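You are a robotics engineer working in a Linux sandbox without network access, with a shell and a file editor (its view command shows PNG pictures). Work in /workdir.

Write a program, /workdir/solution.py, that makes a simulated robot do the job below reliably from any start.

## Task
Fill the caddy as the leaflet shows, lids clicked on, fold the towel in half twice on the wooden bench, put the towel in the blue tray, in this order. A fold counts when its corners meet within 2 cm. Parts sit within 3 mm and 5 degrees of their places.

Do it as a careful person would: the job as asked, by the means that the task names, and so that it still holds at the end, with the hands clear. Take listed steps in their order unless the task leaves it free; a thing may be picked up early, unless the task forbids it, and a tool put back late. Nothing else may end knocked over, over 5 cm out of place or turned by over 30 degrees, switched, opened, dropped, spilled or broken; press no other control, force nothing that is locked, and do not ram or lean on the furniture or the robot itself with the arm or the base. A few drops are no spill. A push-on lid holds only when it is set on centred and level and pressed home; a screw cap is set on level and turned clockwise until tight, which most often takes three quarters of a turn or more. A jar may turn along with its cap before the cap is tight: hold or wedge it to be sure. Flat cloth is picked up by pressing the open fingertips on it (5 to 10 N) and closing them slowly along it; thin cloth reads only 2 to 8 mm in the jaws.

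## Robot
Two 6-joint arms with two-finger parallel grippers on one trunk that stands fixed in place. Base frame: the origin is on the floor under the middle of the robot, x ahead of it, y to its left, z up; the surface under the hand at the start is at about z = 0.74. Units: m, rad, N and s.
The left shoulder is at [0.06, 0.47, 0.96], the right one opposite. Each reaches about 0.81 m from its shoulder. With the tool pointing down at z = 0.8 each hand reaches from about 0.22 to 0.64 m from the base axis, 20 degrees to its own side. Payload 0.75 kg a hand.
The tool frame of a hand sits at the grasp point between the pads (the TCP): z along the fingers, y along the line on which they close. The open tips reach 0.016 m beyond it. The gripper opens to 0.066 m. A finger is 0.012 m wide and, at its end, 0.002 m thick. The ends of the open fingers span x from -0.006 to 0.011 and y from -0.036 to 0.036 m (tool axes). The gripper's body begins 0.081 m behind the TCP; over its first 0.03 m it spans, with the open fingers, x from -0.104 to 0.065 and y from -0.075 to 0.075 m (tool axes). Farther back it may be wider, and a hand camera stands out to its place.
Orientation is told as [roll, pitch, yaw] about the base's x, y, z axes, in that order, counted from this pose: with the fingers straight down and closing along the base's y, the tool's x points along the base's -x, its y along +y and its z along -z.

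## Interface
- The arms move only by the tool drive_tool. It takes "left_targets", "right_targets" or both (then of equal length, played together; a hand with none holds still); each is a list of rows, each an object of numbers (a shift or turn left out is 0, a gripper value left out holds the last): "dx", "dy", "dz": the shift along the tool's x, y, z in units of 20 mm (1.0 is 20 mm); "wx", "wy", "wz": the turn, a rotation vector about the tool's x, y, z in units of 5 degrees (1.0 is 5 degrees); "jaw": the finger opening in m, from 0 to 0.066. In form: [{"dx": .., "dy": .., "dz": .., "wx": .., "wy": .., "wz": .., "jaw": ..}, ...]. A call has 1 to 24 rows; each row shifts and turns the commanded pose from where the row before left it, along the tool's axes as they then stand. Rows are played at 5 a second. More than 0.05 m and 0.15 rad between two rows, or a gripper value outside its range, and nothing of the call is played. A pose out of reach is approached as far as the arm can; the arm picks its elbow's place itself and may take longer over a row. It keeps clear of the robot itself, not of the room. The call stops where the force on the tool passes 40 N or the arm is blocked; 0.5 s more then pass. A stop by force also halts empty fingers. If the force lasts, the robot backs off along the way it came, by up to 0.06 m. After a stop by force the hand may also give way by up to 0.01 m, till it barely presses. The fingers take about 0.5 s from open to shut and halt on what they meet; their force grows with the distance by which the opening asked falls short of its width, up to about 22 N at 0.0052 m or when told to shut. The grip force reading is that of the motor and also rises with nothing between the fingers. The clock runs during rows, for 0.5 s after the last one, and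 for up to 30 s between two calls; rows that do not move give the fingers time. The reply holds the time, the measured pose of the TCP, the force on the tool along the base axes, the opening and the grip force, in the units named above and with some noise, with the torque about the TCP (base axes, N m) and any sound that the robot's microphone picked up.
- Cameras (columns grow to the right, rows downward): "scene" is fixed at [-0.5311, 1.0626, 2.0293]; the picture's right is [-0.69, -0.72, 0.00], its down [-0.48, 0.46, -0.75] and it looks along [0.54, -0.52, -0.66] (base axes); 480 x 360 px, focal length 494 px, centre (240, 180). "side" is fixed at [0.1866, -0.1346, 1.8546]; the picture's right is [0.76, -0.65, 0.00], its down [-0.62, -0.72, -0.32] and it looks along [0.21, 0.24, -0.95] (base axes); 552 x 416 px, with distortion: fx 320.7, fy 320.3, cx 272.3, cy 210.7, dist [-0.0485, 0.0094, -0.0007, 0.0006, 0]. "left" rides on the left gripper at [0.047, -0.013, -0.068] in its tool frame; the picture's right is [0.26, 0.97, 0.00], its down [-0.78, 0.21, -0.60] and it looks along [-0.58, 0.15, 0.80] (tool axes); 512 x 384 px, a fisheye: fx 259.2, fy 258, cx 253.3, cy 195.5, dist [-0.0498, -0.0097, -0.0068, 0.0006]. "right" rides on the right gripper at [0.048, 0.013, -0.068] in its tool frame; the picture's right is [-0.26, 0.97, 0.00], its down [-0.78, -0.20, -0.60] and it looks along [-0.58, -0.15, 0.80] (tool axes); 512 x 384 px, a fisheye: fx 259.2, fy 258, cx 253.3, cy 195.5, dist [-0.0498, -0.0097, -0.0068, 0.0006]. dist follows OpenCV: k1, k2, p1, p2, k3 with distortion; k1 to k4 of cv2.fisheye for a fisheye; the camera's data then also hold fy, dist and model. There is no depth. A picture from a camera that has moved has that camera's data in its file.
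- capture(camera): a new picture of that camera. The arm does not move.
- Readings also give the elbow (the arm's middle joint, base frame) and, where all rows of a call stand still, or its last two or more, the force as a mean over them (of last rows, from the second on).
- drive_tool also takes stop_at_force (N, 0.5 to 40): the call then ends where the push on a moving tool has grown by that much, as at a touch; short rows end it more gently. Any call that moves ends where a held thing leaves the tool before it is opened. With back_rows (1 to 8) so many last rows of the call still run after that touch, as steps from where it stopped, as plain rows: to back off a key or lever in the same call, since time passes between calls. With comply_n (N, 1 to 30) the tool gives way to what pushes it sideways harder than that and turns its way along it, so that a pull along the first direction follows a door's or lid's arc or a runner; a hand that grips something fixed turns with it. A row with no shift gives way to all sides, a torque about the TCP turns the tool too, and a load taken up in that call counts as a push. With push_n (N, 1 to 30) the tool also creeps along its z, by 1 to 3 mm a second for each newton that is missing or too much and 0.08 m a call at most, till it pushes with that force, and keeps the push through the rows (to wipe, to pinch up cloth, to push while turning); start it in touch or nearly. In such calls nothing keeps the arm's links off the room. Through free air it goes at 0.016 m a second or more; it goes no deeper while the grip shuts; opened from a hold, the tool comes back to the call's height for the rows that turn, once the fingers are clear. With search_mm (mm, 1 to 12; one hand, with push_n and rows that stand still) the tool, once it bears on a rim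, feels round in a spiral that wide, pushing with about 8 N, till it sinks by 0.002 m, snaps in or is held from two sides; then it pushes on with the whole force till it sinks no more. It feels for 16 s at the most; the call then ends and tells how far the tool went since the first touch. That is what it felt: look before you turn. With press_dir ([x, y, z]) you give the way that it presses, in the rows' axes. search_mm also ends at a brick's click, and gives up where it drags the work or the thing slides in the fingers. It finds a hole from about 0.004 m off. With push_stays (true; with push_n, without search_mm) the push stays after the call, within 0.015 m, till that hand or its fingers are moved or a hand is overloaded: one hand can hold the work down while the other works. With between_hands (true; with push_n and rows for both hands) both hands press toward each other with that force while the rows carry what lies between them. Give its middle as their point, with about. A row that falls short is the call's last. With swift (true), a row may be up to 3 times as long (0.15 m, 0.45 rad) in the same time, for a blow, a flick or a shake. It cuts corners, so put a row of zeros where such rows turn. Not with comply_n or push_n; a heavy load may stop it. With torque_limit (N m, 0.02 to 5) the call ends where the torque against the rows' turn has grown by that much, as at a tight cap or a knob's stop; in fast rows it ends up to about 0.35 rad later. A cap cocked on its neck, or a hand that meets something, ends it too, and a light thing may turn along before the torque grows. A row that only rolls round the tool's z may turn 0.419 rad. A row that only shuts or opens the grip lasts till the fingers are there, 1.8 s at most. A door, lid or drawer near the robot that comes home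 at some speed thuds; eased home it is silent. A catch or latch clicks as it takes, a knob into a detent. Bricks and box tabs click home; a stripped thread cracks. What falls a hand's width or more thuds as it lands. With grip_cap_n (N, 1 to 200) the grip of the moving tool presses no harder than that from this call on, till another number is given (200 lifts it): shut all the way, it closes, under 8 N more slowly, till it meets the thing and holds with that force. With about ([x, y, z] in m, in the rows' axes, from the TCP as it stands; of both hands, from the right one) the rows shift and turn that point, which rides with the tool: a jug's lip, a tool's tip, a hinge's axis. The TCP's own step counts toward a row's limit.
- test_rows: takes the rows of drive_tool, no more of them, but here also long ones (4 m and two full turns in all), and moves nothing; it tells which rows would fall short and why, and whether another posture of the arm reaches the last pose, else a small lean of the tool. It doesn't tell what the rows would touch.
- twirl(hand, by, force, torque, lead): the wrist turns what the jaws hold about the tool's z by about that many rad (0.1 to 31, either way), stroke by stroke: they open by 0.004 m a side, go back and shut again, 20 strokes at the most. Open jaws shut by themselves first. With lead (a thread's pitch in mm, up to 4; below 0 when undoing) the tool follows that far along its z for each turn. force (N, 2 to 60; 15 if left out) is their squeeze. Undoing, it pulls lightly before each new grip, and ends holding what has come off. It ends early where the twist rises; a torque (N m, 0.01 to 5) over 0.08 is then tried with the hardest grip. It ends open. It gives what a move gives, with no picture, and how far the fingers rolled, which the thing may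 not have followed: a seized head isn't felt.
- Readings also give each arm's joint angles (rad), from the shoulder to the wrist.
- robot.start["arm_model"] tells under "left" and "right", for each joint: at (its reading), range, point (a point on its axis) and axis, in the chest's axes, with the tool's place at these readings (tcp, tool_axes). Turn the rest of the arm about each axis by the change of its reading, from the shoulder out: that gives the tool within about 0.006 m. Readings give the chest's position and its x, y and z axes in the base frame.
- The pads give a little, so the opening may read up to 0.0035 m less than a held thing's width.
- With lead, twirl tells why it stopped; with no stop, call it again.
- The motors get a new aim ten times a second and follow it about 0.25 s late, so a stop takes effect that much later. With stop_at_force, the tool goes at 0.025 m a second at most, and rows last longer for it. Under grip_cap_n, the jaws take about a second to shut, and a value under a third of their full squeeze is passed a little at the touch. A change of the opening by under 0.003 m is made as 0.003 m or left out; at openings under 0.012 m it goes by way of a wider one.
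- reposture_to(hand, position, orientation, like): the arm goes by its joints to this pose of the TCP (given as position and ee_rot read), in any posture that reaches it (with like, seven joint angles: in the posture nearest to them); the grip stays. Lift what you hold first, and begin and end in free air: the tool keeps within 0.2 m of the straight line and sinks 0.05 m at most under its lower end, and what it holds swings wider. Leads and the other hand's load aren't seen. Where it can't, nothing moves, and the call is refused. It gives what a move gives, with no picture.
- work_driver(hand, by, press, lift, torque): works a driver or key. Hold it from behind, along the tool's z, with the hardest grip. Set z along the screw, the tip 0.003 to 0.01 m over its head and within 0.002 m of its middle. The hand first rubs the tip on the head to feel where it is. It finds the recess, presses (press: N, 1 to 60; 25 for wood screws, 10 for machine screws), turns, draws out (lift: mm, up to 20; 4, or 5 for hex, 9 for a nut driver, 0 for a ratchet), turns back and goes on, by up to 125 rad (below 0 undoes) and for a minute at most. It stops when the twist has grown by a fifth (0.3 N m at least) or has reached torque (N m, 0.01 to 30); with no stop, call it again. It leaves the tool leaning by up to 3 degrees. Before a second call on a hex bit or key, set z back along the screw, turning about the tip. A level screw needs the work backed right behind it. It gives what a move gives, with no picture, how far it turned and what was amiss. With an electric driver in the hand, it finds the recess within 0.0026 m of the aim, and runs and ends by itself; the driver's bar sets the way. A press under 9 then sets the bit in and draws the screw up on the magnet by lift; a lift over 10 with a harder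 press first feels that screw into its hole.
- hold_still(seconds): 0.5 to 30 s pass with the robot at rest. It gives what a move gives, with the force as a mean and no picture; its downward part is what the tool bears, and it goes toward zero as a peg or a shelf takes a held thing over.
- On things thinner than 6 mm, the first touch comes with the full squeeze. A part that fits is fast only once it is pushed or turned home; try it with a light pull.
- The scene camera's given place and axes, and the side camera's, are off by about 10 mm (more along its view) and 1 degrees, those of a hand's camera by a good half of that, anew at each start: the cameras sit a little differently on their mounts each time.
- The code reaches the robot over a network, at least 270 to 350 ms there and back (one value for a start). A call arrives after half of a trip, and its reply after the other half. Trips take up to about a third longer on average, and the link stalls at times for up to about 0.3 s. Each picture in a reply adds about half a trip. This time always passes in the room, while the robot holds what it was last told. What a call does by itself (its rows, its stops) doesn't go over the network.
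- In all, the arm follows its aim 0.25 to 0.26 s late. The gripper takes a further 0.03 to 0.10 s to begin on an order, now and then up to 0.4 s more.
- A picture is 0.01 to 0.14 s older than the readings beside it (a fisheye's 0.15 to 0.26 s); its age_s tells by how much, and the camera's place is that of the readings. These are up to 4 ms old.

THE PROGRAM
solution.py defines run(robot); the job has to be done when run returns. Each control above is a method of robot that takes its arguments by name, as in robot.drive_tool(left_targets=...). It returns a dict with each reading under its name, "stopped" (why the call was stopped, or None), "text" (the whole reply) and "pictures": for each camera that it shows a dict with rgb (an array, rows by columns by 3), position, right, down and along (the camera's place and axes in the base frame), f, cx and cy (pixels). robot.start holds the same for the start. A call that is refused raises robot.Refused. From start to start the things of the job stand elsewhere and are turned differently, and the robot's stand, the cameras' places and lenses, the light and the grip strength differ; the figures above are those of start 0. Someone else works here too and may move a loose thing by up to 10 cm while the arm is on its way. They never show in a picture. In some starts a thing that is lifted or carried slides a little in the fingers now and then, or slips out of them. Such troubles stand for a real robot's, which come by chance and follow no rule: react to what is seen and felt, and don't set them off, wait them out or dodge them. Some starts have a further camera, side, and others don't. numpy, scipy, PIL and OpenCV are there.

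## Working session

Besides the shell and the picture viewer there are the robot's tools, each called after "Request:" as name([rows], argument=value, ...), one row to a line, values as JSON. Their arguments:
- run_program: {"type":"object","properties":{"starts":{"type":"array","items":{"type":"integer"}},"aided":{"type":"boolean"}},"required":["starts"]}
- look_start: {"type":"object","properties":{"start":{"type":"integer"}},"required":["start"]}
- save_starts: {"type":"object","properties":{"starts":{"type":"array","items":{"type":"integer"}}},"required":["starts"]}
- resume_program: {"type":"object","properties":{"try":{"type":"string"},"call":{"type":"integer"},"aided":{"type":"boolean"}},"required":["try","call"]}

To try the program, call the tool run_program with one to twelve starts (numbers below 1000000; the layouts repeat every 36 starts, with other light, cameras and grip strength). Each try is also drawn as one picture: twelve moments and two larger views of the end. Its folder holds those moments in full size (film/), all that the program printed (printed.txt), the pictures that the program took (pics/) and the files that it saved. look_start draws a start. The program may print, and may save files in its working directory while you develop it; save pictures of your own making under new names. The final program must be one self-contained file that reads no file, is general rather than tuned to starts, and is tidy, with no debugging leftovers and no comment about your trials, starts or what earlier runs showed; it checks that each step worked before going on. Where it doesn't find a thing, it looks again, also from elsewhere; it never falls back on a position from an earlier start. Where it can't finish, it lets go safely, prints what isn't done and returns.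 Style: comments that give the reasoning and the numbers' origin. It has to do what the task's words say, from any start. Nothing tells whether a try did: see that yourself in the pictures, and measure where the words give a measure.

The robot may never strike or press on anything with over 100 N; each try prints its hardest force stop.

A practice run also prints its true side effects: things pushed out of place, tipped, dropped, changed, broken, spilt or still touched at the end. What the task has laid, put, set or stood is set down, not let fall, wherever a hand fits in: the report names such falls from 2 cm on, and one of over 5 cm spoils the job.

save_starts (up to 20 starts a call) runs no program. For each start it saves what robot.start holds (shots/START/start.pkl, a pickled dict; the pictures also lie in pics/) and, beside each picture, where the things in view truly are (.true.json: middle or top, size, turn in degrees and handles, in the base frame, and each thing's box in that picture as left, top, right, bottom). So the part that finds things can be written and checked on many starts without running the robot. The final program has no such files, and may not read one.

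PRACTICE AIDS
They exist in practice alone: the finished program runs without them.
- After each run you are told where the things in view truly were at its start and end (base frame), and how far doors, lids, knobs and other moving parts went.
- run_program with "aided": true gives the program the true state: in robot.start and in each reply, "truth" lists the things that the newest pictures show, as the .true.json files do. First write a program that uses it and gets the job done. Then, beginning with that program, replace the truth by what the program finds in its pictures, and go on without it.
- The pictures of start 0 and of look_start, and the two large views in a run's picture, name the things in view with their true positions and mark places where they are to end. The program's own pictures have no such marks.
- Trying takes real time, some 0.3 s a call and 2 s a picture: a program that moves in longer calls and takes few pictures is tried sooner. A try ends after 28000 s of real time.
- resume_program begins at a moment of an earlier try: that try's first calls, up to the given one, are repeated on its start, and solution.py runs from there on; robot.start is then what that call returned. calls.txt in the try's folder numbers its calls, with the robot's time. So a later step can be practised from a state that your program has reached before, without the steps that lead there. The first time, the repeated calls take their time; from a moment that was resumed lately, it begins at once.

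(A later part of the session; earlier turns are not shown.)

```bash
cd /workdir; cat src/d_find.py src/h_caddy.py; cat dev/x.py
```

```text
# ---------------------------------------------------------------- finding the rigid things

def likeness(view, solid, feet, bearings):
    """How well the view's paints match the solid, standing at each of these places: 1.5 at best, 0 if unseen."""
    cos, sin = np.cos(bearings)[:, None], np.sin(bearings)[:, None]
    total = 0.0
    for points, paint, weight in solid.marks():
        x, y, z = points.T
        places = feet[:, None] + np.dstack([x * cos - y * sin, x * sin + y * cos, z + 0 * cos])
        total = total + weight * view.at(places, view.paints[paint]).mean(1)
    return total


def places_round(middle, slack, step):
    xs, ys = (np.arange(-round(side / step), round(side / step) + 1) * step for side in np.broadcast_to(slack, 2))
    return np.array([[x, y, 0] for x in xs for y in ys]) + middle


def settle_on_edges(views, scores, solid, others, slack, swing=0.0):
    """Fits the solid in the two views that match it best. Returns it upright on the bench, or None."""
    fits = [fit(views[i], solid, others, (slack, slack, 0.002), (0.01, 0.01, swing + 1e-4))
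            for i in np.argsort(scores)[::-1][:2] if scores[i] > 0.45]
    fits = [found for found, share in fits if share > 0.55]
    settle_on_edges.debug = np.round(scores, 1), len(fits)  #D
    if not fits:
        return None
    return solid.at(at_height(np.mean([found.foot for found in fits], 0), BENCH_Z), about_z(angle_of(fits[0].axes[:, 0])))


def find_block(views, guess, others, slack, swing, contents=None):
    """The caddy or the leaflet, up to so far from the guess and turned by up to so much; or None.

    contents tells what stands in a caddy at a given place.
    """
    for step, twist in ((0.012, 7 * DEG), (0.003, 2 * DEG)):
        feet = places_round(guess.foot, slack, step)
        bearings = angle_of(guess.axes[:, 0]) + np.arange(-round(swing / twist), round(swing / twist) + 1) * twist
        feet, bearings = np.repeat(feet, len(bearings), 0), np.tile(bearings, len(feet))
        scores = np.array([likeness(view, guess, feet, bearings) for view in views])
        best = np.argmax(np.maximum(scores, -0.2).sum(0))
        guess, slack, swing = guess.at(feet[best], about_z(bearings[best])), step, twist
    return settle_on_edges(views, scores[:, best], guess, others + (contents(guess) if contents else []), 0.004, 2 * DEG)


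def find_part(views, part, others, middle, slack):
    """The part, standing on the bench up to so far from the middle and clear of the other things; or None."""
    feet = places_round(at_height(middle, BENCH_Z), slack, 0.004)
    for other in others:
        feet = feet[other.gap(feet + UP * 0.004) > part.radius - 0.008]
    # Only places where some view shows the body's paint are worth the full test.
    low = feet + UP * min(part.height / 2, 0.015)
    feet = feet[np.any([view.at(low, view.paints[part.colour]) > 0 for view in views], 0)]
    if not len(feet):
        return None
    scores = []
    for view in views:
        eye = view.camera.position
        score = likeness(view, part, feet, np.arctan2(eye[1] - feet[:, 1], eye[0] - feet[:, 0]))
        scores.append(score * unblocked(feet + UP * part.height / 2, eye, others, 0.0))
    scores = np.array(scores)
    # A view from afar is blurred and its aim less sure, so it counts less.
    nearness = np.array([np.minimum(1, 0.35 / np.linalg.norm(feet - view.camera.position, axis=1)) ** 2 for view in views])
    total = (np.where(scores > 0, scores ** 2, scores) * nearness).sum(0)
    for _ in range(3):
        best = np.argmax(total)
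        found = settle_on_edges(views, scores[:, best], part.at(feet[best]), others, 0.003)
        if found and scores[:, best].max() > 0.7:
            return found
        total[np.linalg.norm(feet - feet[best], axis=1) < 0.025] = -np.inf
    return None


# ---------------------------------------------------------------- what goes where

class Item:
    """A step of the leaflet: the part, the hole that it goes to, and how it is held and set."""

    def __init__(self, name, outline, colour, hole, grip, rise=0.0, entry=Caddy.TOP - Caddy.FLOOR):
        self.part = Part(name, outline, colour)
        self.place = Caddy.HOLES[hole] + UP * rise    # its foot when home, in the caddy's axes
        self.grip = grip        # the pads hold it this far over its foot
        self.entry = entry      # it starts to enter the hole, or to go over the neck, this far from home
        self.is_lid = rise > 0
        self.home = False


def leaflet_steps():
    """As the leaflet shows them, with the label in front: bottles at the back, shakers, then red and blue lids."""
    return ([Item('syrup bottle', BOTTLE, 'orange', 0, 0.062), Item('oil bottle', BOTTLE, 'yellow', 1, 0.062),
             Item('sugar shaker', SHAKER, 'white', 2, 0.040), Item('cocoa shaker', SHAKER, 'brown', 3, 0.040)]
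            + [Item('bottle lid', BOTTLE_LID, 'red', hole, 0.020, 0.0893, 0.0112) for hole in (0, 1)]
            + [Item('shaker lid', SHAKER_LID, 'blue', hole, 0.0115, 0.0561, 0.008) for hole in (2, 3)])


# The left hand's lookouts over the parts: place, yaw and lean. All are above the leaflet's ridge.
PART_LOOKOUTS = [((0.54, 0.46, 1.04), 0, 20), ((0.46, 0.50, 1.03), 0, 0), ((0.28, 0.46, 1.03), 0, 0)]
MORE_LOOKOUTS = [((0.40, 0.32, 1.03), 40, 0), ((0.56, 0.34, 1.04), 30, 15), ((0.55, 0.58, 1.04), -30, 15),
                 ((0.38, 0.60, 1.03), -30, 0)]
PARTS_AREA = np.array([0.54, 0.42, BENCH_Z]), (0.36, 0.30)     # the bench's left half: middle and half sizes


def look_out(rig, lookouts):
    views = []
    for place, yaw, lean in lookouts:
        rig.move(rig.left, (np.array(place), tool_axes(yaw * DEG, lean * DEG)), rest=2)
        rig.robot.tag='parts'  #D
        views.append(rig.look(rig.left))
    return views


class Kit:
    """Where the caddy, the leaflet and the parts stand."""

    def __init__(self):
        self.items = leaflet_steps()
        self.caddy = self.leaflet = None
        self.loose = {}     # item -> its part where it stands on the bench

    def contents(self, caddy=None):
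        caddy = either(caddy, self.caddy)
        return [item.part.at(caddy.world(item.place), caddy.axes) for item in self.items if item.home]

    def things(self, but=None):
        return ([self.caddy, *self.contents(), *filter(None, [self.leaflet])]
                + [part for item, part in self.loose.items() if item is not but])

    def find_all(self, views, wanted):
        """Looks for the caddy and the wanted items in these views. True if all of them are there."""
        middle, slack = PARTS_AREA
        guess = Caddy(middle - [0.1, 0, 0], np.eye(3) if self.caddy is None else self.caddy.axes)
        caddy = find_block(views, guess, [], (0.26, 0.24), 42 * DEG, self.contents if self.caddy else None)
        if caddy is None:
            return False
        self.caddy, self.loose = caddy, {}
        # White is the least telling paint, so the sugar comes after all that has a white label.
        for item in sorted(wanted, key=lambda item: (item.is_lid, item.part.colour == 'white')):
            part = find_part(views, item.part, self.things(), middle, slack)
            if part:
                self.loose[item] = part
        return len(self.loose) == len(wanted)

    def look_over(self, rig, views=(), wanted=None):
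        wanted = either(wanted, [item for item in self.items if not item.home])
        views = [*views, *look_out(rig, PART_LOOKOUTS)]
        if not self.find_all(views, wanted):
            views += look_out(rig, MORE_LOOKOUTS)
            self.find_all(views, wanted)
        if self.caddy is None:
            raise Trouble('the caddy is nowhere to be seen')
        return views


def label_share(view, caddy, others):
    """How much of the caddy's front is white where the label belongs; None if the view doesn't show that."""
    points = caddy.world([[-caddy.HALF, y, z] for y in np.linspace(-0.04, 0.04, 15) for z in (0.012, 0.017, 0.022)])
    eye = view.camera.position
    pixels = view.camera.project(points)
    shown = (sample(view.clear, pixels, cv2.BORDER_CONSTANT) > 0.99) & unblocked(points, eye, others, 0.003)
    if caddy.local(eye)[0] > -caddy.HALF or np.linalg.norm(pixels[21] - pixels[23]) < 2.0 or shown.mean() < 0.4:
        return None
    # The sides lie in shadow, so it is told by its want of colour and not by its brightness.
    red, blue, _ = sample(view.tint, pixels[shown]).T
    label_share.debug = np.median(red), np.median(blue), np.linalg.norm(pixels[21] - pixels[23])  #D
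    return np.mean(red < 0.06)


def find_front(rig, kit, views):
    """Turns the caddy's axes so that the label is in front. Looks at each side that hasn't been seen."""
    def share(view, quarter):
        caddy = kit.caddy.at(kit.caddy.foot, about_z(quarter * 90 * DEG) @ kit.caddy.axes)
        others = list(kit.loose.values())
        found, agrees = fit(view, caddy, others, (0.004, 0.004, 0.002), (0.01, 0.01, 0.02))
        value = label_share(view, found, others) if agrees > 0.55 else None
        if value is not None: print('label',quarter,round(value,2),np.round(label_share.debug,2))  #D
        return value

    for quarter in (0, 2, 1, 3):
        bearing = angle_of(kit.caddy.axes[:, 0]) + quarter * 90 * DEG
        side = kit.caddy.foot - along(bearing) * Caddy.HALF
        for aslant in (0, 45, -45, 60, -60):
            yaw = bearing + aslant * DEG
            pose = grip_pose(at_height(side - along(yaw) * (0.05 + abs(aslant) / 900), 0.93), yaw, 10 * DEG)
            if reaches(rig.left, *pose) and room(pose, OPEN, kit.things()) > 0.02:
                travel(rig, kit, pose)
                rig.robot.tag='label'  #D
                value = share(rig.look(rig.left), quarter)
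                if value is not None:
                    break
        else:
            continue
        if value > 0.4:
            kit.caddy = kit.caddy.at(kit.caddy.foot, about_z(bearing))
            return
    raise Trouble("the caddy's label is nowhere to be seen")


# ---------------------------------------------------------------- room for the hand

GRIP_POINT = np.array([0.003, 0, 0.008])    # the middle of the pads, in tool axes
# Boxes round the gripper's body (tool axes, mm): its rail, the bracket across it, the camera, the motor and wrist.
BODY = np.array([[[-35, -75, -111], [35, 75, -81]], [[-104, -30, -140], [65, 30, -81]],
                 [[35, -28, -95], [65, 3, -60]], [[-45, -45, -240], [45, 45, -111]]]) / 1000


def grip_pose(point, yaw, lean):
    axes = tool_axes(yaw, lean)
    return point - axes @ GRIP_POINT, axes


def hand_gap(points, opening):
    """How far these points (tool axes) are from the hand."""
    body = np.maximum(np.maximum(BODY[:, 0] - points[:, None], points[:, None] - BODY[:, 1]), 0)
    x, y, z = points[:, 0], np.abs(points[:, 1]) - opening / 2, points[:, 2]
    levels, *bounds = FINGER[::-1].T / 1000
    x0, x1, y0, y1 = (np.interp(z, levels, bound) for bound in bounds)
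    finger = np.maximum([np.maximum(x0 - x, x - x1), np.maximum(y0 - y, y - y1), z - TIP], 0)
    return np.minimum(np.linalg.norm(body, axis=2).min(1), np.linalg.norm(finger, axis=0))


def room(pose, opening, things, rise=0.0):
    """The least gap between the hand and the things, in this pose and on the way up from it."""
    points = np.vstack([thing.world(thing.hull()) for thing in things]) - pose[0]
    points = points[np.hypot(points[:, 0], points[:, 1]) < 0.22]
    points = np.vstack([points - UP * z for z in np.arange(0, rise + 1e-6, 0.012)])
    return hand_gap(points @ pose[1], opening).min(initial=1.0)


def reaches(arm, position, axes):
    """Whether the arm gets to this pose with its elbow up, its wrist well bent and no joint near its end."""
    if arm.spare_reach(position, axes) < SPARE_REACH:
        return False
    wrist = position - axes[:, 2] * arm.hand_length - arm.shoulder
    bearing = angle_of(wrist)
    joints, reached = arm.solve(position, axes, np.array([-bearing, 0.4, 1.4, 0, 1.2, wrap(yaw_of(axes) - bearing)]))
    return (reached and math.hypot(*wrist[:2]) > 0.13 and joints[4] > 0.2 and abs(joints[3]) < 1.1
            and (arm.limits[2:, 0] + 0.12 < joints[2:]).all() and (joints[2:] < arm.limits[2:, 1] - 0.12).all())


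def yaw_of(axes):
    return angle_of(axes[:, 1]) - 90 * DEG


def travel(rig, kit, pose, below=TIP, jaw=None, **options):
    """Takes the left hand up, across and down to the pose. What it holds hangs so far below the TCP."""
    arm = rig.left
    (start, first), (end, last) = arm.goal, pose
    # The wrist cannot roll past the way that points back at the shoulder, so it turns the other way round.
    bearings = [angle_of(position - arm.shoulder) for position in (start, end)]
    yaws = [bearing + wrap(yaw_of(axes) - bearing) for bearing, axes in zip(bearings, (first, last))]
    tilts = [turn_of(about_z(-yaw) @ axes @ TOOL_DOWN) for yaw, axes in zip(yaws, (first, last))]
    way = []
    for t in np.linspace(0, 1, 9):
        axes = about_z(yaws[0] + (yaws[1] - yaws[0]) * t) @ turn(tilts[0] + (tilts[1] - tilts[0]) * t) @ TOOL_DOWN
        way.append((start + (end - start) * t, axes))
    things = kit.things()
    points = np.vstack([thing.world(thing.hull()) for thing in things])
    under = np.any([np.linalg.norm((points - position)[:, :2], axis=1) < 0.06 for position, _ in way], 0)
    level = min(max(start[2], end[2], points[under, 2].max(initial=BENCH_Z) + below + 0.015), 1.06)
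    while level < 1.05 and min(room((at_height(position, level), axes), OPEN, things) for position, axes in way) < 0.015:
        level += 0.015
    poses = []
    for position, axes in way:
        position = at_height(position, level)
        while arm.spare_reach(position, axes) < SPARE_REACH / 2:    # higher up the arm reaches less far
            position = position - unit((position - arm.shoulder) * [1, 1, 0]) * 0.005
        poses.append((position, axes))
    rig.move(arm, *poses, pose, step=0.03, jaw=jaw, rest=2, **options)


# ---------------------------------------------------------------- filling the caddy

def in_hand(solid, position, axes):
    return solid.at((solid.foot - position) @ axes, axes.T @ solid.axes)


def carried(held, position, axes):
    return held.at(position + axes @ held.foot, axes @ held.axes)


def pick_opening(item):
    return 2 * item.part.radius + 0.018


def release_opening(item):
    return 2 * item.part.radius + 0.007


def best_yaw(arm, point, lean, usual, opening, things, rise):
    """The yaw at which the hand has the most room at this point, or the nearest to the usual one with room enough."""
    best = -1.0, None
    for aside in sorted(range(-170, 181, 10), key=abs):
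        pose = grip_pose(point, usual + aside * DEG, lean)
        merit = min(room(pose, opening, things, rise), 0.010) - abs(aside) * 2e-5
        if merit > best[0] and reaches(arm, *pose) and reaches(arm, pose[0] + UP * rise, pose[1]):
            best = merit, usual + aside * DEG
        if best[0] >= 0.010 - abs(aside) * 2e-5:
            break
    return best


def set_yaw(arm, kit, item, lean):
    """The camera is best on the caddy's front side, where the shakers are low."""
    point = kit.caddy.world(item.place) + UP * item.grip
    others = [thing for thing in kit.things(item) if np.linalg.norm((thing.foot - point)[:2]) > 0.01]
    return best_yaw(arm, point, lean, angle_of(kit.caddy.axes[:, 0]), release_opening(item), others, 0.06)


def plan_grip(arm, kit, item):
    """Yaw and lean for picking the item up. It must be set down with the same lean, so both places count."""
    part, best = kit.loose[item], (0.0, None)
    for lean in np.array([15, 20, 25, 10, 30, 35, 40, 45, 50, 5, 0]) * DEG:
        merit, yaw = best_yaw(arm, part.foot + UP * item.grip, lean, angle_of(part.foot - arm.shoulder),
                              pick_opening(item), kit.things(item), part.height - item.grip + 0.025)
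        if merit > best[0]:
            merit = min(merit, set_yaw(arm, kit, item, lean)[0] + 0.003) - abs(lean - 15 * DEG) * 0.003
            best = max(best, (merit, (yaw, lean)), key=lambda pair: pair[0])
        if best[0] > 0.008:
            break
    print('plan',item.part.name,part.foot,round(best[0]*1000,1),best[1] and np.degrees(best[1]).round())  #D
    if best[1] is None:
        raise Trouble(f'the hand has no room to take the {part.name}')
    return best[1]


def home_in(rig, pose, point, tolerance):
    """Moves to the pose until this point of the tool (tool axes) is that near its place: friction stops it short."""
    arm = rig.left
    for _ in range(5):
        rig.move(arm, pose, step=0.012)
        miss = arm.position + arm.axes @ point - pose[0] - pose[1] @ point
        print('    miss',(miss*1000).round(1))  #D
        if np.linalg.norm(miss * [1, 1, 0.5]) < tolerance:
            break


def pick_up(rig, kit, item):
    """Takes the item. Returns it in the tool's axes and the lean, or None if it isn't where it was seen."""
    arm, part = rig.left, kit.loose[item]
    yaw, lean = plan_grip(arm, kit, item)
    others = kit.things(item)
    above = grip_pose(part.foot + UP * (part.height + 0.025), yaw, lean)
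    travel(rig, kit, above, jaw=pick_opening(item))
    rig.robot.tag='above'  #D
    view = rig.look(arm)
    part = find_part([view], part, others, part.foot, 0.016)
    if part is None:
        return None
    part, _ = fit(view, part, others, (0.002, 0.002, 0.003), (0.012, 0.012, 1e-4))
    tell(rig,'above',part,_)  #D
    for look in range(3):
        home_in(rig, grip_pose(part.foot + UP * item.grip, yaw, lean), GRIP_POINT, 0.001)
        rig.robot.tag='at'  #D
        view = rig.look(arm)
        part, agrees = fit(view, part, others, (0.002, 0.002, 0.0015), (0.012, 0.012, 1e-4))
        tell(rig,'at',part,agrees)  #D
        if agrees < 0.5:
            rig.move(arm, above, step=0.02)
            return None
        held = in_hand(part, arm.position, arm.axes)
        miss = held.world(UP * item.grip) - GRIP_POINT
        print('   grip miss',(miss*1000).round(1))  #D
        if np.linalg.norm(miss * [1, 0.4, 0.7]) < 0.0013:
            break
    rig.grip([arm], [2 * part.radius + 0.004, 0, 0, 0])
    print('   jaw',arm.opening)  #D
    if not holds(arm, item):
        rig.grip([arm], [pick_opening(item)] * 3)
        rig.move(arm, above, step=0.02)
        return None
    del kit.loose[item]
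    return held.at(held.foot - [0, miss[1], 0]), lean


def holds(arm, item):
    return -0.004 < arm.opening - 2 * item.part.radius < 0.002     # the pads give a little


def holding_over(held, foot, yaw, lean):
    """The pose near this yaw and lean in which the held part stands upright on that foot."""
    axes = tool_axes(yaw, lean)
    axes = turn(np.cross(axes @ held.axes[:, 2], UP)) @ axes
    return foot - axes @ held.foot, axes


def sight(rig, kit, item, held):
    """One picture shows the held part and its place, so the camera's own error drops out. Returns both, or None."""
    arm = rig.left
    view = rig.look(arm)
    part = carried(held, arm.position, arm.axes)
    part, agrees = fit(view, part, [], (0.002, 0.0005, 0.003), (0.012, 0.04, 1e-4), arm.axes,
                       arm.position + arm.axes @ GRIP_POINT)
    tell(rig,'held',part,agrees)  #D
    if agrees < 0.5:
        return None
    others = [part, *kit.loose.values()]
    caddy, agrees = fit(view, kit.caddy, others + kit.contents(), (0.004, 0.004, 0.002), (0.012, 0.012, 0.025))
    tell(rig,'caddy',caddy,agrees)  #D
    if agrees < 0.55:
        return None
    kit.caddy = caddy.at(caddy.foot, about_z(angle_of(caddy.axes[:, 0])))
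    place = caddy.world(item.place)
    if item.is_lid:     # what it goes on has a millimetre of play in its hole
        contents = sorted(kit.contents(caddy), key=lambda thing: np.linalg.norm((thing.foot - place)[:2]))
        vessel, agrees = fit(view, contents[0], [caddy, *contents[1:], *others], (0.001, 0.001, 0.001),
                             (0.008, 0.008, 1e-4), pivot=place)
        tell(rig,'vessel',vessel,agrees)  #D
        print('    vessel vs hole',((vessel.world(UP * (item.place[2] - Caddy.FLOOR))-place)*1000).round(1))  #D
        if agrees > 0.5:
            place = vessel.world(UP * (item.place[2] - Caddy.FLOOR))
    print('   off',((part.foot-place)*1000).round(1),'place',place,'held',((held.foot-in_hand(part, arm.position, arm.axes).foot)*1000).round(1))  #D
    return in_hand(part, arm.position, arm.axes), place


def set_in(rig, kit, item, held, lean):
    arm = rig.left
    yaw = set_yaw(arm, kit, item, lean)[1]
    place = kit.caddy.world(item.place)
    top = max(item.entry, 0.029 * (item.part.colour == 'red'))
    print('set yaw',np.degrees(yaw))  #D
    travel(rig, kit, holding_over(held, place + UP * (top + 0.028), yaw, lean), -(arm.axes @ held.foot)[2])
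    rig.robot.tag='over'  #D
    for look in range(4):
        seen = sight(rig, kit, item, held)
        if seen is None:
            raise Trouble('lost sight')
        held, place = seen
        off = (carried(held, arm.position, arm.axes).foot - place)[:2]
        if look and np.linalg.norm(off) < 0.0007:
            break
        home_in(rig, holding_over(held, place + UP * (item.entry + 0.006), yaw, lean), held.foot, 0.0005)

    def lower(height, push=0.0):
        pose = holding_over(held, place + UP * height, yaw, lean)
        rig.play({arm: arm.path(pose, step=0.004, rest=0) + [(*pose, 0.0, push)] * 2}, free=False)
        foot = carried(held, arm.position, arm.axes).foot - place
        print('   lower',height,push,(foot*1000).round(1),arm.force,arm.opening)  #D
        return foot[2]

    lower(item.entry - 0.005)
    if item.is_lid:
        for push in (4, 10, 16, 24, 32):
            lower(0.0, push)
            if 'snap' in rig.text: break
    else:
        lower(0.0, 2.0)
    rig.robot.tag='in'; rig.look(arm); tell(rig,'in',carried(held, arm.position, arm.axes),0)  #D
    lower(0.0)
    rig.grip([arm], [release_opening(item)] * 3)
    item.home = True
    rig.move(arm, (arm.goal[0] + UP * (item.part.height - item.grip + 0.025), None), step=0.015)
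    rig.robot.tag='after'; rig.look(arm); tell(rig,'after',item.part.at(place),0)  #D


def fill_caddy(rig):
    kit = Kit()
    views = survey(rig)
    kit.leaflet = find_block(views, Leaflet(rig.bench + [0.2, 0.02, 0]), [], (0.15, 0.2), 21 * DEG)
    views = kit.look_over(rig, views[::2])
    for t in kit.things(): tell(rig,'found',t,0,rig.robot.start.get('truth'))  #D
    find_front(rig, kit, views)
    for item in kit.items:
        for _ in range(4):
            taken = pick_up(rig, kit, item) if item in kit.loose else None
            if taken:
                break
            rig.move(rig.left, (at_height(rig.left.goal[0], 0.95), None))
            kit.look_over(rig)
        else:
            raise Trouble(f'the {item.part.name} cannot be picked up')
        set_in(rig, kit, item, *taken)
    return kit
# experiment harness: final modules plus logging
import sys,os,glob,pickle; sys.path[:0]=['/workdir/dev']
import numpy as np
np.set_printoptions(precision=4, suppress=True, linewidth=200)
for f in sorted(glob.glob('/workdir/src/[a-z]_*.py')): exec(compile(open(f).read(),f,'exec'),globals())
def startno(): return int(os.getcwd().split('start')[-1].split('_')[0])
class Spy:
    def __init__(s,robot):
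        s.r=robot; s.start=robot.start; s.Refused=robot.Refused; s.log=[]; s.pics=[]; s.last=robot.start; s.tag=''; s.truth=robot.start.get('truth')
        sys.stdout=open('out.txt','w',buffering=1)
    def __getattr__(s,name):
        def f(**kw):
            r=getattr(s.r,name)(**kw); s.log.append(dict(name=name,kw=kw,reply={k:v for k,v in r.items() if k!='pictures'})); s.truth=r.get('truth')
            if 'left_position' in r: s.last=r
            if name=='capture':
                p=dict(r['pictures'][kw['camera']]); p.update(cam=kw['camera'],tag=s.tag,truth=r.get('truth'),reading={k:v for k,v in s.last.items() if k not in('pictures','truth','text')},call=len(s.log)); s.pics.append(p)
            if r.get('stopped'): print(f'[{len(s.log)}] STOPPED',r['stopped'])
            for l in r['text'].split('\n'):
                if 'heard' in l or 'short' in l: print(f'[{len(s.log)}]',l[:200])
            return r
        return f
    def save(s): pickle.dump(dict(start=s.start,log=s.log,pics=s.pics),open('log.pkl','wb'))
    def thing(s,name): return [t for t in s.truth or [] if t['name']==name]
def show(rig,arm,tag=''):
    print(f"[{len(rig.robot.log)}] t={rig.robot.last['t']} {tag} {arm.name[0]} p={arm.position} e={((arm.position-arm.goal[0])*1000).round(1)} eR={np.degrees(turn_of(arm.axes@arm.goal[1].T)).round(1)} F={arm.force} jaw={arm.opening}")
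def log_towel(rig,tag,cam='scene'):
    sp=rig.robot; sp.tag=tag; sp.capture(camera=cam); t=sp.thing('towel')
    if not t: print(tag,'towel not seen'); return
    t=t[0]; C=np.array(t['own_corners']); d=lambda i,j:int(1000*np.linalg.norm(C[i]-C[j]))
    print(f'[{len(sp.log)}]',tag,'corners',(C*1000).round().astype(int).tolist(),'top',t['top_z'],'open',t['lies_open'],'d01',d(0,1),'d23',d(2,3),'d03',d(0,3),'d12',d(1,2),{k:v for k,v in t.items() if k not in('name','centre','corners','own_corners','top_z','lies_open','box')} or ''); return C
def snap(rig,tag,*arms):
    C=log_towel(rig,tag)
    for a in arms: rig.look(a)
    return C
def tell(rig,tag,s,q,T=None):
    T=[t for t in (T or rig.robot.truth or []) if s.name in t['name'] and 'centre' in t]; txt=''
    if T:
        h=getattr(s,'height',0.03 if s.name=='caddy' else 0.265); c=s.world(UP*h/2); t=min(T,key=lambda t:np.linalg.norm(t['centre']-c))
        txt=f"err {((c-t['centre'])*1000).round(1)} true {t['centre']} tilt {t.get('tilt')}"+''.join(f' {k}={v}' for k,v in t.items() if k not in('name','centre','size','yaw','tilt','foot_top_z','box'))
    print(f'[{len(rig.robot.log)}] {tag} {s.name} q={q:.2f} tilt={np.degrees(s.axes[:2,2]).round(1)}',txt)
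```

Request:
run_program(starts=[0,1,2,3], aided=true)

```text
start 0: the program crashed; ended at 187 s after 77 calls; force stops 0; side effects: none; picture: runs/023_start0/film.png
truly, at the start (base frame, m): topping caddy middle [0.378, 0.372, 0.755], turned -93.0 degrees; syrup bottle middle [0.579, 0.334, 0.799], turned -173.0 degrees; oil bottle middle [0.547, 0.628, 0.799], turned -78.0 degrees; sugar shaker middle [0.42, 0.554, 0.772], turned -99.0 degrees; cocoa shaker middle [0.645, 0.557, 0.772], turned 7.0 degrees; bottle lid middle [0.398, 0.484, 0.757], turned -155.0 degrees; bottle lid middle [0.356, 0.554, 0.757], turned 43.0 degrees; shaker lid middle [0.754, 0.345, 0.747], turned -170.0 degrees; shaker lid middle [0.609, 0.406, 0.747], turned -11.0 degrees; towel middle [0.452, 0.054, 0.741], its own corners [[0.286, -0.179, 0.741], [0.604, -0.183, 0.741], [0.611, 0.279, 0.741], [0.294, 0.282, 0.743]], 100% lying open; wooden bench top [0.56, 0.05, 0.74], turned -90.0 degrees; blue tray top [0.415, -0.315, 0.745], turned -90.0 degrees; blue tray middle [0.415, -0.315, 0.755], turned -90.0 degrees
truly, at the end (base frame, m): topping caddy middle [0.378, 0.372, 0.755], turned -93.0 degrees; syrup bottle middle [0.579, 0.334, 0.799], turned -173.0 degrees; oil bottle middle [0.547, 0.628, 0.799], turned -78.0 degrees; sugar shaker middle [0.42, 0.554, 0.772], turned -99.0 degrees; cocoa shaker middle [0.645, 0.557, 0.772], turned 7.0 degrees; bottle lid middle [0.398, 0.484, 0.757], turned -155.0 degrees; bottle lid middle [0.356, 0.554, 0.757], turned 43.0 degrees; shaker lid middle [0.754, 0.345, 0.747], turned -170.0 degrees; shaker lid middle [0.609, 0.406, 0.747], turned -11.0 degrees; towel middle [0.452, 0.054, 0.741], its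 own corners [[0.286, -0.179, 0.741], [0.604, -0.183, 0.741], [0.611, 0.279, 0.741], [0.294, 0.282, 0.743]], 100% lying open; wooden bench top [0.56, 0.05, 0.74], turned -90.0 degrees; blue tray top [0.415, -0.315, 0.745], turned -90.0 degrees; blue tray middle [0.415, -0.315, 0.755], turned -90.0 degrees
Traceback (most recent call last):
  File "solution.py", line 5, in run
    fill_caddy(rig)
    ~~~~~~~~~~^^^^^
  File "/workdir/src/h_caddy.py", line 399, in fill_caddy
    raise Trouble(f'the {item.part.name} cannot be picked up')
<run_path>.Trouble: the syrup bottle cannot be picked up

start 1: the program crashed; ended at 316 s after 147 calls; force stops 0; side effects: none; picture: runs/023_start1/film.png
truly, at the start (base frame, m): topping caddy middle [0.336, 0.405, 0.755], turned -89.0 degrees; syrup bottle middle [0.757, 0.385, 0.799], turned -43.0 degrees; oil bottle middle [0.587, 0.401, 0.799], turned 126.0 degrees; sugar shaker middle [0.555, 0.505, 0.772], turned 92.0 degrees; cocoa shaker middle [0.484, 0.4, 0.772], turned -149.0 degrees; bottle lid middle [0.525, 0.315, 0.757], turned 18.0 degrees; bottle lid middle [0.649, 0.578, 0.757], turned 133.0 degrees; shaker lid middle [0.278, 0.556, 0.747], turned -27.0 degrees; shaker lid middle [0.446, 0.489, 0.747], turned 150.0 degrees; towel middle [0.452, 0.054, 0.741], its own corners [[0.286, -0.179, 0.741], [0.604, -0.183, 0.741], [0.611, 0.279, 0.741], [0.294, 0.282, 0.743]], 100% lying open; wooden bench top [0.56, 0.05, 0.74], turned -90.0 degrees; blue tray top [0.415, -0.315, 0.745], turned -90.0 degrees; blue tray middle [0.415, -0.315, 0.755], turned -90.0 degrees
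truly, at the end (base frame, m): topping caddy middle [0.335, 0.405, 0.755], turned -89.0 degrees; syrup bottle middle [0.365, 0.437, 0.807], turned 25.0 degrees; oil bottle middle [0.587, 0.401, 0.799], turned 126.0 degrees; sugar shaker middle [0.555, 0.505, 0.772], turned 92.0 degrees; cocoa shaker middle [0.484, 0.4, 0.772], turned -149.0 degrees; bottle lid middle [0.525, 0.315, 0.757], turned 18.0 degrees; bottle lid middle [0.649, 0.578, 0.757], turned 133.0 degrees; shaker lid middle [0.278, 0.556, 0.747], turned -27.0 degrees; shaker lid middle [0.446, 0.489, 0.747], turned 150.0 degrees; towel middle [0.452, 0.054, 0.741], its own corners [[0.286, -0.179, 0.741], [0.604, -0.183, 0.741], [0.611, 0.279, 0.741], [0.294, 0.282, 0.743]], 100% lying open; wooden bench top [0.56, 0.05, 0.74], turned -90.0 degrees; blue tray top [0.415, -0.315, 0.745], turned -90.0 degrees; blue tray middle [0.415, -0.315, 0.755], turned -90.0 degrees; topping set leaflet middle [0.749, 0.013, 0.873], turned -94.0 degrees
Traceback (most recent call last):
  File "solution.py", line 5, in run
    fill_caddy(rig)
    ~~~~~~~~~~^^^^^
  File "/workdir/src/h_caddy.py", line 399, in fill_caddy
    raise Trouble(f'the {item.part.name} cannot be picked up')
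<run_path>.Trouble: the oil bottle cannot be picked up

start 2: the program crashed; ended at 123 s after 53 calls; force stops 0; side effects: none; picture: runs/023_start2/film.png
truly, at the start (base frame, m): topping caddy middle [0.423, 0.366, 0.755], turned -88.0 degrees; syrup bottle middle [0.606, 0.498, 0.799], turned -50.0 degrees; oil bottle middle [0.54, 0.392, 0.799], turned 175.0 degrees; sugar shaker middle [0.693, 0.428, 0.772], turned 12.0 degrees; cocoa shaker middle [0.63, 0.382, 0.772], turned 100.0 degrees; bottle lid middle [0.324, 0.53, 0.757], turned -134.0 degrees; bottle lid middle [0.424, 0.567, 0.757], turned 80.0 degrees; shaker lid middle [0.526, 0.541, 0.747], turned 5.0 degrees; shaker lid middle [0.57, 0.312, 0.747], turned -76.0 degrees; towel middle [0.452, 0.054, 0.741], its own corners [[0.286, -0.179, 0.741], [0.604, -0.183, 0.741], [0.611, 0.279, 0.741], [0.294, 0.282, 0.743]], 100% lying open; wooden bench top [0.56, 0.05, 0.74], turned -90.0 degrees; blue tray top [0.415, -0.315, 0.745], turned -90.0 degrees; blue tray middle [0.415, -0.315, 0.755], turned -90.0 degrees
truly, at the end (base frame, m): topping caddy middle [0.423, 0.366, 0.755], turned -88.0 degrees; syrup bottle middle [0.606, 0.498, 0.799], turned -50.0 degrees; oil bottle middle [0.54, 0.392, 0.799], turned 175.0 degrees; sugar shaker middle [0.693, 0.428, 0.772], turned 12.0 degrees; cocoa shaker middle [0.63, 0.382, 0.772], turned 100.0 degrees; bottle lid middle [0.324, 0.53, 0.757], turned -134.0 degrees; bottle lid middle [0.424, 0.567, 0.757], turned 80.0 degrees; shaker lid middle [0.526, 0.541, 0.747], turned 5.0 degrees; shaker lid middle [0.57, 0.312, 0.747], turned -76.0 degrees; towel middle [0.452, 0.054, 0.741], its own corners [[0.286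, -0.179, 0.741], [0.604, -0.183, 0.741], [0.611, 0.279, 0.741], [0.294, 0.282, 0.743]], 100% lying open; wooden bench top [0.56, 0.05, 0.74], turned -90.0 degrees; blue tray top [0.415, -0.315, 0.745], turned -90.0 degrees; blue tray middle [0.415, -0.315, 0.755], turned -90.0 degrees
Traceback (most recent call last):
  File "solution.py", line 5, in run
    fill_caddy(rig)
    ~~~~~~~~~~^^^^^
  File "/workdir/src/h_caddy.py", line 399, in fill_caddy
    raise Trouble(f'the {item.part.name} cannot be picked up')
<run_path>.Trouble: the syrup bottle cannot be picked up

start 3: the program crashed; ended at 245 s after 93 calls; force stops 0; side effects: none; picture: runs/023_start3/film.png
truly, at the start (base frame, m): topping caddy middle [0.272, 0.323, 0.755], turned -91.0 degrees; syrup bottle middle [0.478, 0.332, 0.799], turned 111.0 degrees; oil bottle middle [0.569, 0.428, 0.799], turned 66.0 degrees; sugar shaker middle [0.389, 0.399, 0.772], turned 84.0 degrees; cocoa shaker middle [0.486, 0.532, 0.772], turned -131.0 degrees; bottle lid middle [0.453, 0.456, 0.757], turned 95.0 degrees; bottle lid middle [0.381, 0.471, 0.757], turned 12.0 degrees; shaker lid middle [0.383, 0.283, 0.747], turned -26.0 degrees; shaker lid middle [0.645, 0.349, 0.747], turned -134.0 degrees; towel middle [0.402, 0.004, 0.741], its own corners [[0.236, -0.229, 0.741], [0.554, -0.233, 0.741], [0.561, 0.229, 0.741], [0.244, 0.232, 0.743]], 100% lying open; wooden bench top [0.51, 0.0, 0.74], turned -90.0 degrees; blue tray top [0.365, -0.365, 0.745], turned -90.0 degrees; topping set leaflet middle [0.728, 0.064, 0.873], turned -96.0 degrees; blue tray middle [0.365, -0.365, 0.755], turned -90.0 degrees
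truly, at the end (base frame, m): topping caddy middle [0.272, 0.323, 0.755], turned -91.0 degrees; syrup bottle middle [0.478, 0.332, 0.799], turned 111.0 degrees; oil bottle middle [0.569, 0.428, 0.799], turned 66.0 degrees; sugar shaker middle [0.389, 0.399, 0.772], turned 84.0 degrees; cocoa shaker middle [0.486, 0.532, 0.772], turned -131.0 degrees; bottle lid middle [0.453, 0.456, 0.757], turned 95.0 degrees; bottle lid middle [0.381, 0.471, 0.757], turned 12.0 degrees; shaker lid middle [0.383, 0.283, 0.747], turned -26.0 degrees; shaker lid middle [0.645, 0.349, 0.747], turned -134.0 degrees; towel middle [0.402, 0.004, 0.741], its own corners [[0.236, -0.229, 0.741], [0.554, -0.233, 0.741], [0.561, 0.229, 0.741], [0.244, 0.232, 0.743]], 100% lying open; wooden bench top [0.51, 0.0, 0.74], turned -90.0 degrees; blue tray top [0.365, -0.365, 0.745], turned -90.0 degrees; blue tray middle [0.365, -0.365, 0.755], turned -90.0 degrees
Traceback (most recent call last):
  File "solution.py", line 5, in run
    fill_caddy(rig)
    ~~~~~~~~~~^^^^^
  File "/workdir/src/h_caddy.py", line 399, in fill_caddy
    raise Trouble(f'the {item.part.name} cannot be picked up')
<run_path>.Trouble: the syrup bottle cannot be picked up
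```

```bash
cd /workdir; for s in 0 1 2 3; do echo == $s; cut -c1-200 runs/023_start$s/out.txt | head -70; done
```

```text
== 0
[15] found caddy q=0.00 tilt=[0. 0.] err [0.5 2.3 0. ] true [0.378, 0.372, 0.755] tilt 0
[15] found leaflet q=0.00 tilt=[0. 0.] 
[15] found syrup bottle q=0.00 tilt=[0. 0.] err [ 2.2  1.8 -0. ] true [0.579, 0.334, 0.799] tilt 0
[15] found oil bottle q=0.00 tilt=[0. 0.] err [ 0.4 -0.5 -0. ] true [0.547, 0.628, 0.799] tilt 0
[15] found cocoa shaker q=0.00 tilt=[0. 0.] err [2.7 1.9 0. ] true [0.645, 0.557, 0.772] tilt 0
[15] found sugar shaker q=0.00 tilt=[0. 0.] err [-0.1  1.5  0. ] true [0.42, 0.554, 0.772] tilt 0
[15] found bottle lid q=0.00 tilt=[0. 0.] err [ 1.5  2.6 -0.1] true [0.398, 0.484, 0.757] tilt 0
[15] found bottle lid q=0.00 tilt=[0. 0.] err [ 1.1  3.3 -0.1] true [0.356, 0.554, 0.757] tilt 0
[15] found shaker lid q=0.00 tilt=[0. 0.] err [ 3.  -0.8  0.2] true [0.609, 0.406, 0.747] tilt 0
[15] found shaker lid q=0.00 tilt=[0. 0.] err [4.4 1.2 0.2] true [0.754, 0.345, 0.747] tilt 0
label 0 1.0 [-0.11  0.24  4.18]
plan syrup bottle [0.5812 0.3358 0.74  ] 10.0 [-14.  15.]
plan syrup bottle [0.5807 0.3339 0.74  ] 10.0 [-15.  15.]
plan syrup bottle [0.5794 0.3335 0.74  ] 10.0 [-15.  15.]
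plan syrup bottle [0.5796 0.3333 0.74  ] 10.0 [-15.  15.]
== 1
[23] found caddy q=0.00 tilt=[0. 0.] err [-0.9 -2.   0. ] true [0.336, 0.405, 0.755] tilt 0
[23] found leaflet q=0.00 tilt=[0. 0.] 
[23] found syrup bottle q=0.00 tilt=[0. 0.] err [ 1.  -0.4 -0. ] true [0.757, 0.385, 0.799] tilt 0
[23] found oil bottle q=0.00 tilt=[0. 0.] err [ 1.2 -1.6 -0. ] true [0.587, 0.401, 0.799] tilt 0
[23] found cocoa shaker q=0.00 tilt=[0. 0.] err [ 1.  -2.2  0. ] true [0.484, 0.4, 0.772] tilt 0
[23] found sugar shaker q=0.00 tilt=[0. 0.] err [0.7 3.2 0. ] true [0.555, 0.505, 0.772] tilt 0
[23] found bottle lid q=0.00 tilt=[0. 0.] err [ 0.9 -2.3 -0.1] true [0.525, 0.315, 0.757] tilt 0
[23] found bottle lid q=0.00 tilt=[0. 0.] err [ 2.9  2.7 -0.1] true [0.649, 0.578, 0.757] tilt 0
[23] found shaker lid q=0.00 tilt=[0. 0.] err [1.2 0.  0.2] true [0.446, 0.489, 0.747] tilt 0
[23] found shaker lid q=0.00 tilt=[0. 0.] err [-1.5  1.1  0.2] true [0.278, 0.556, 0.747] tilt 0
label 0 1.0 [-0.07  0.18  3.77]
plan syrup bottle [0.758  0.3846 0.74  ] 8.7 [-7. 40.]
[28] above syrup bottle q=0.85 tilt=[ 0.3 -0.5] err [0.2 4.7 3.8] true [0.757, 0.385, 0.799] tilt 0
    miss [ 0.3  1.2 -0.1]
    miss [-0.1  1.3 -2.4]
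    miss [ 0.8  1.4 -0.2]
    miss [-2.3 -0.8 -5.6]
    miss [ 1.1 -1.7  1.6]
[34] at syrup bottle q=0.78 tilt=[ 0.1 -0.6] err [1.3 5.1 4. ] true [0.757, 0.385, 0.799] tilt 0
   grip miss [1.6 1.2 1.5]
    miss [0.6 0.2 3. ]
    miss [-1.6  0.5 -1.6]
    miss [2.5 1.  5.6]
    miss [-1.6  0.4 -2.6]
    miss [0.8 0.2 1.5]
[40] at syrup bottle q=0.82 tilt=[-0.2 -0.8] err [1.  5.3 3.7] true [0.757, 0.385, 0.799] tilt 0
   grip miss [ 2.5 -1.1  1. ]
    miss [-0.6 -0.  -1.9]
    miss [ 0.3 -0.8  1.3]
    miss [-1.5  1.3 -3. ]
    miss [ 1.9 -1.5  3.9]
    miss [-1.3  0.1 -3.5]
[46] at syrup bottle q=0.77 tilt=[-0.2 -0.7] err [1.2 5.1 3.6] true [0.757, 0.385, 0.799] tilt 0
   grip miss [-2.9 -1.5 -1.6]
   jaw 0.0389
set yaw 60.69512932896241
[50] held syrup bottle q=0.86 tilt=[-0.5  1.5] err [-7.1  0.1 -3.8] true [0.372, 0.431, 0.865] tilt 2
[50] caddy caddy q=1.00 tilt=[0.  0.3] err [-7.9 -0.4 -3.7] true [0.336, 0.405, 0.755] tilt 0
   off [ 6.5 -6.2 58.1] place [0.359  0.4357 0.7441] held [-0.8 -0.2  0.6]
    miss [ 0.5 -0.1  0.3]
    miss [-0.4  0.4 -0.7]
    miss [-0.4  1.2  0.1]
    miss [ 0.3 -0.   0.1]
[55] held syrup bottle q=0.87 tilt=[ 0.  -0.2] err [-7.9  1.  -4.2] true [0.367, 0.435, 0.836] tilt 1
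[55] caddy caddy q=1.00 tilt=[0.1 0.2] err [-8.6  0.5 -4. ] true [0.336, 0.405, 0.755] tilt 0
   off [ 0.9 -0.5 29. ] place [0.3583 0.4367 0.7438] held [-0.1  0.   0.1]
    miss [ 0.  -2.3 -0.5]
    miss [ 0.7  0.1 -0.1]
    miss [ 1.  -0.8  0.8]
    miss [-2.1  1.2 -1.1]
    miss [ 2.3 -0.1  1.5]
[61] held syrup bottle q=0.86 tilt=[-0.4 -0.1] err [-7.5  1.3 -4.4] true [0.368, 0.436, 0.837] tilt 1
[61] caddy caddy q=1.00 tilt=[0.2 0.2] err [-8.5  0.6 -4.3] true [0.336, 0.405, 0.755] tilt 0
   off [ 2.5  0.6 30.1] place [0.3583 0.4367 0.7435] held [-0.  -0.1 -0.1]
    miss [-1.1  1.1 -0.3]
    miss [ 1.4 -1.5  0.3]
    miss [-1.6  0.6 -0.8]
    miss [ 1.6 -0.4  1. ]
    miss [-2.   0.8 -0.8]
[67] held syrup bottle q=0.85 tilt=[ 0.4 -0.2] err [-7.   0.8 -4.8] true [0.364, 0.437, 0.835] tilt 1
[67] caddy caddy q=1.00 tilt=[0.1 0.2] err [-8.5  0.3 -4.1] true [0.336, 0.405, 0.755] tilt 0
   off [-1.9  1.6 27.5] place [0.3584 0.4363 0.7437] held [-0.   0.1  0.1]
    miss [ 0.4  1.  -0.2]
    miss [ 1.5 -1.  -0.1]
    miss [-0.9  0.7  0.3]
    miss [ 0.6 -0.4  0.7]
    miss [-1.   0.5 -0.5]
   lower 0.016999999999999998 0.0 [-0.5 -1.3 16.9] [ 0.8 -0.4  1.2] 0.0388
   lower 0.0 2.0 [-1.6  0.2 -0.4] [0.1 0.  5.6] 0.0388
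[75] in syrup bottle q=0.00 tilt=[0.1 0.1] err [-7.6  0.9 -4.1] true [0.365, 0.436, 0.807] tilt 0
== 2
[15] found caddy q=0.00 tilt=[0. 0.] err [-0.6  0.1  0. ] true [0.423, 0.366, 0.755] tilt 0
[15] found leaflet q=0.00 tilt=[0. 0.] 
[15] found syrup bottle q=0.00 tilt=[0. 0.] err [ 0.2 -1.  -0. ] true [0.606, 0.498, 0.799] tilt 0
[15] found oil bottle q=0.00 tilt=[0. 0.] err [-1.3 -0.9 -0. ] true [0.54, 0.392, 0.799] tilt 0
[15] found cocoa shaker q=0.00 tilt=[0. 0.] err [-0.1 -1.4  0. ] true [0.63, 0.382, 0.772] tilt 0
[15] found sugar shaker q=0.00 tilt=[0. 0.] err [-0.1 -1.9  0. ] true [0.693, 0.428, 0.772] tilt 0
[15] found bottle lid q=0.00 tilt=[0. 0.] err [ 0.2  0.2 -0.1] true [0.424, 0.567, 0.757] tilt 0
[15] found bottle lid q=0.00 tilt=[0. 0.] err [ 0.6  0.5 -0.1] true [0.324, 0.53, 0.757] tilt 0
[15] found shaker lid q=0.00 tilt=[0. 0.] err [ 1.  -1.9  0.2] true [0.57, 0.312, 0.747] tilt 0
[15] found shaker lid q=0.00 tilt=[0. 0.] err [2.  0.5 0.2] true [0.526, 0.541, 0.747] tilt 0
label 0 1.0 [-0.11  0.23  3.77]
plan syrup bottle [0.6062 0.497  0.74  ] 10.0 [ 3. 15.]
plan syrup bottle [0.6064 0.4969 0.74  ] 10.0 [ 3. 15.]
plan syrup bottle [0.6064 0.497  0.74  ] 10.0 [ 3. 15.]
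plan syrup bottle [0.6062 0.4969 0.74  ] 10.0 [ 3. 15.]
== 3
[23] found caddy q=0.00 tilt=[0. 0.] err [ 0.8 -3.6  0. ] true [0.272, 0.323, 0.755] tilt 0
[23] found leaflet q=0.00 tilt=[0. 0.] err [ 6.8  6.7 -0.5] true [0.728, 0.064, 0.873] tilt 0
[23] found syrup bottle q=0.00 tilt=[0. 0.] err [ 1.8 -0.8 -0. ] true [0.478, 0.332, 0.799] tilt 0
[23] found oil bottle q=0.00 tilt=[0. 0.] err [ 1.6  2.6 -0. ] true [0.569, 0.428, 0.799] tilt 0
[23] found cocoa shaker q=0.00 tilt=[0. 0.] err [ 1.2 -0.3  0. ] true [0.486, 0.532, 0.772] tilt 0
[23] found sugar shaker q=0.00 tilt=[0. 0.] err [ 1.4 -0.7  0. ] true [0.389, 0.399, 0.772] tilt 0
[23] found bottle lid q=0.00 tilt=[0. 0.] err [ 1.3  0.9 -0.1] true [0.453, 0.456, 0.757] tilt 0
[23] found bottle lid q=0.00 tilt=[0. 0.] err [ 1.  -0.1 -0.1] true [0.381, 0.471, 0.757] tilt 0
[23] found shaker lid q=0.00 tilt=[0. 0.] err [ 1.8 -1.5  0.2] true [0.383, 0.283, 0.747] tilt 0
[23] found shaker lid q=0.00 tilt=[0. 0.] err [ 4.1 -0.7  0.2] true [0.645, 0.349, 0.747] tilt 0
label 0 1.0 [-0.27  0.46  3.84]
plan syrup bottle [0.4798 0.3312 0.74  ] 10.0 [-18.  15.]
plan syrup bottle [0.4811 0.3319 0.74  ] 10.0 [-18.  15.]
plan syrup bottle [0.481  0.3322 0.74  ] 10.0 [-18.  15.]
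plan syrup bottle [0.481  0.3317 0.74  ] 10.0 [-18.  15.]
```

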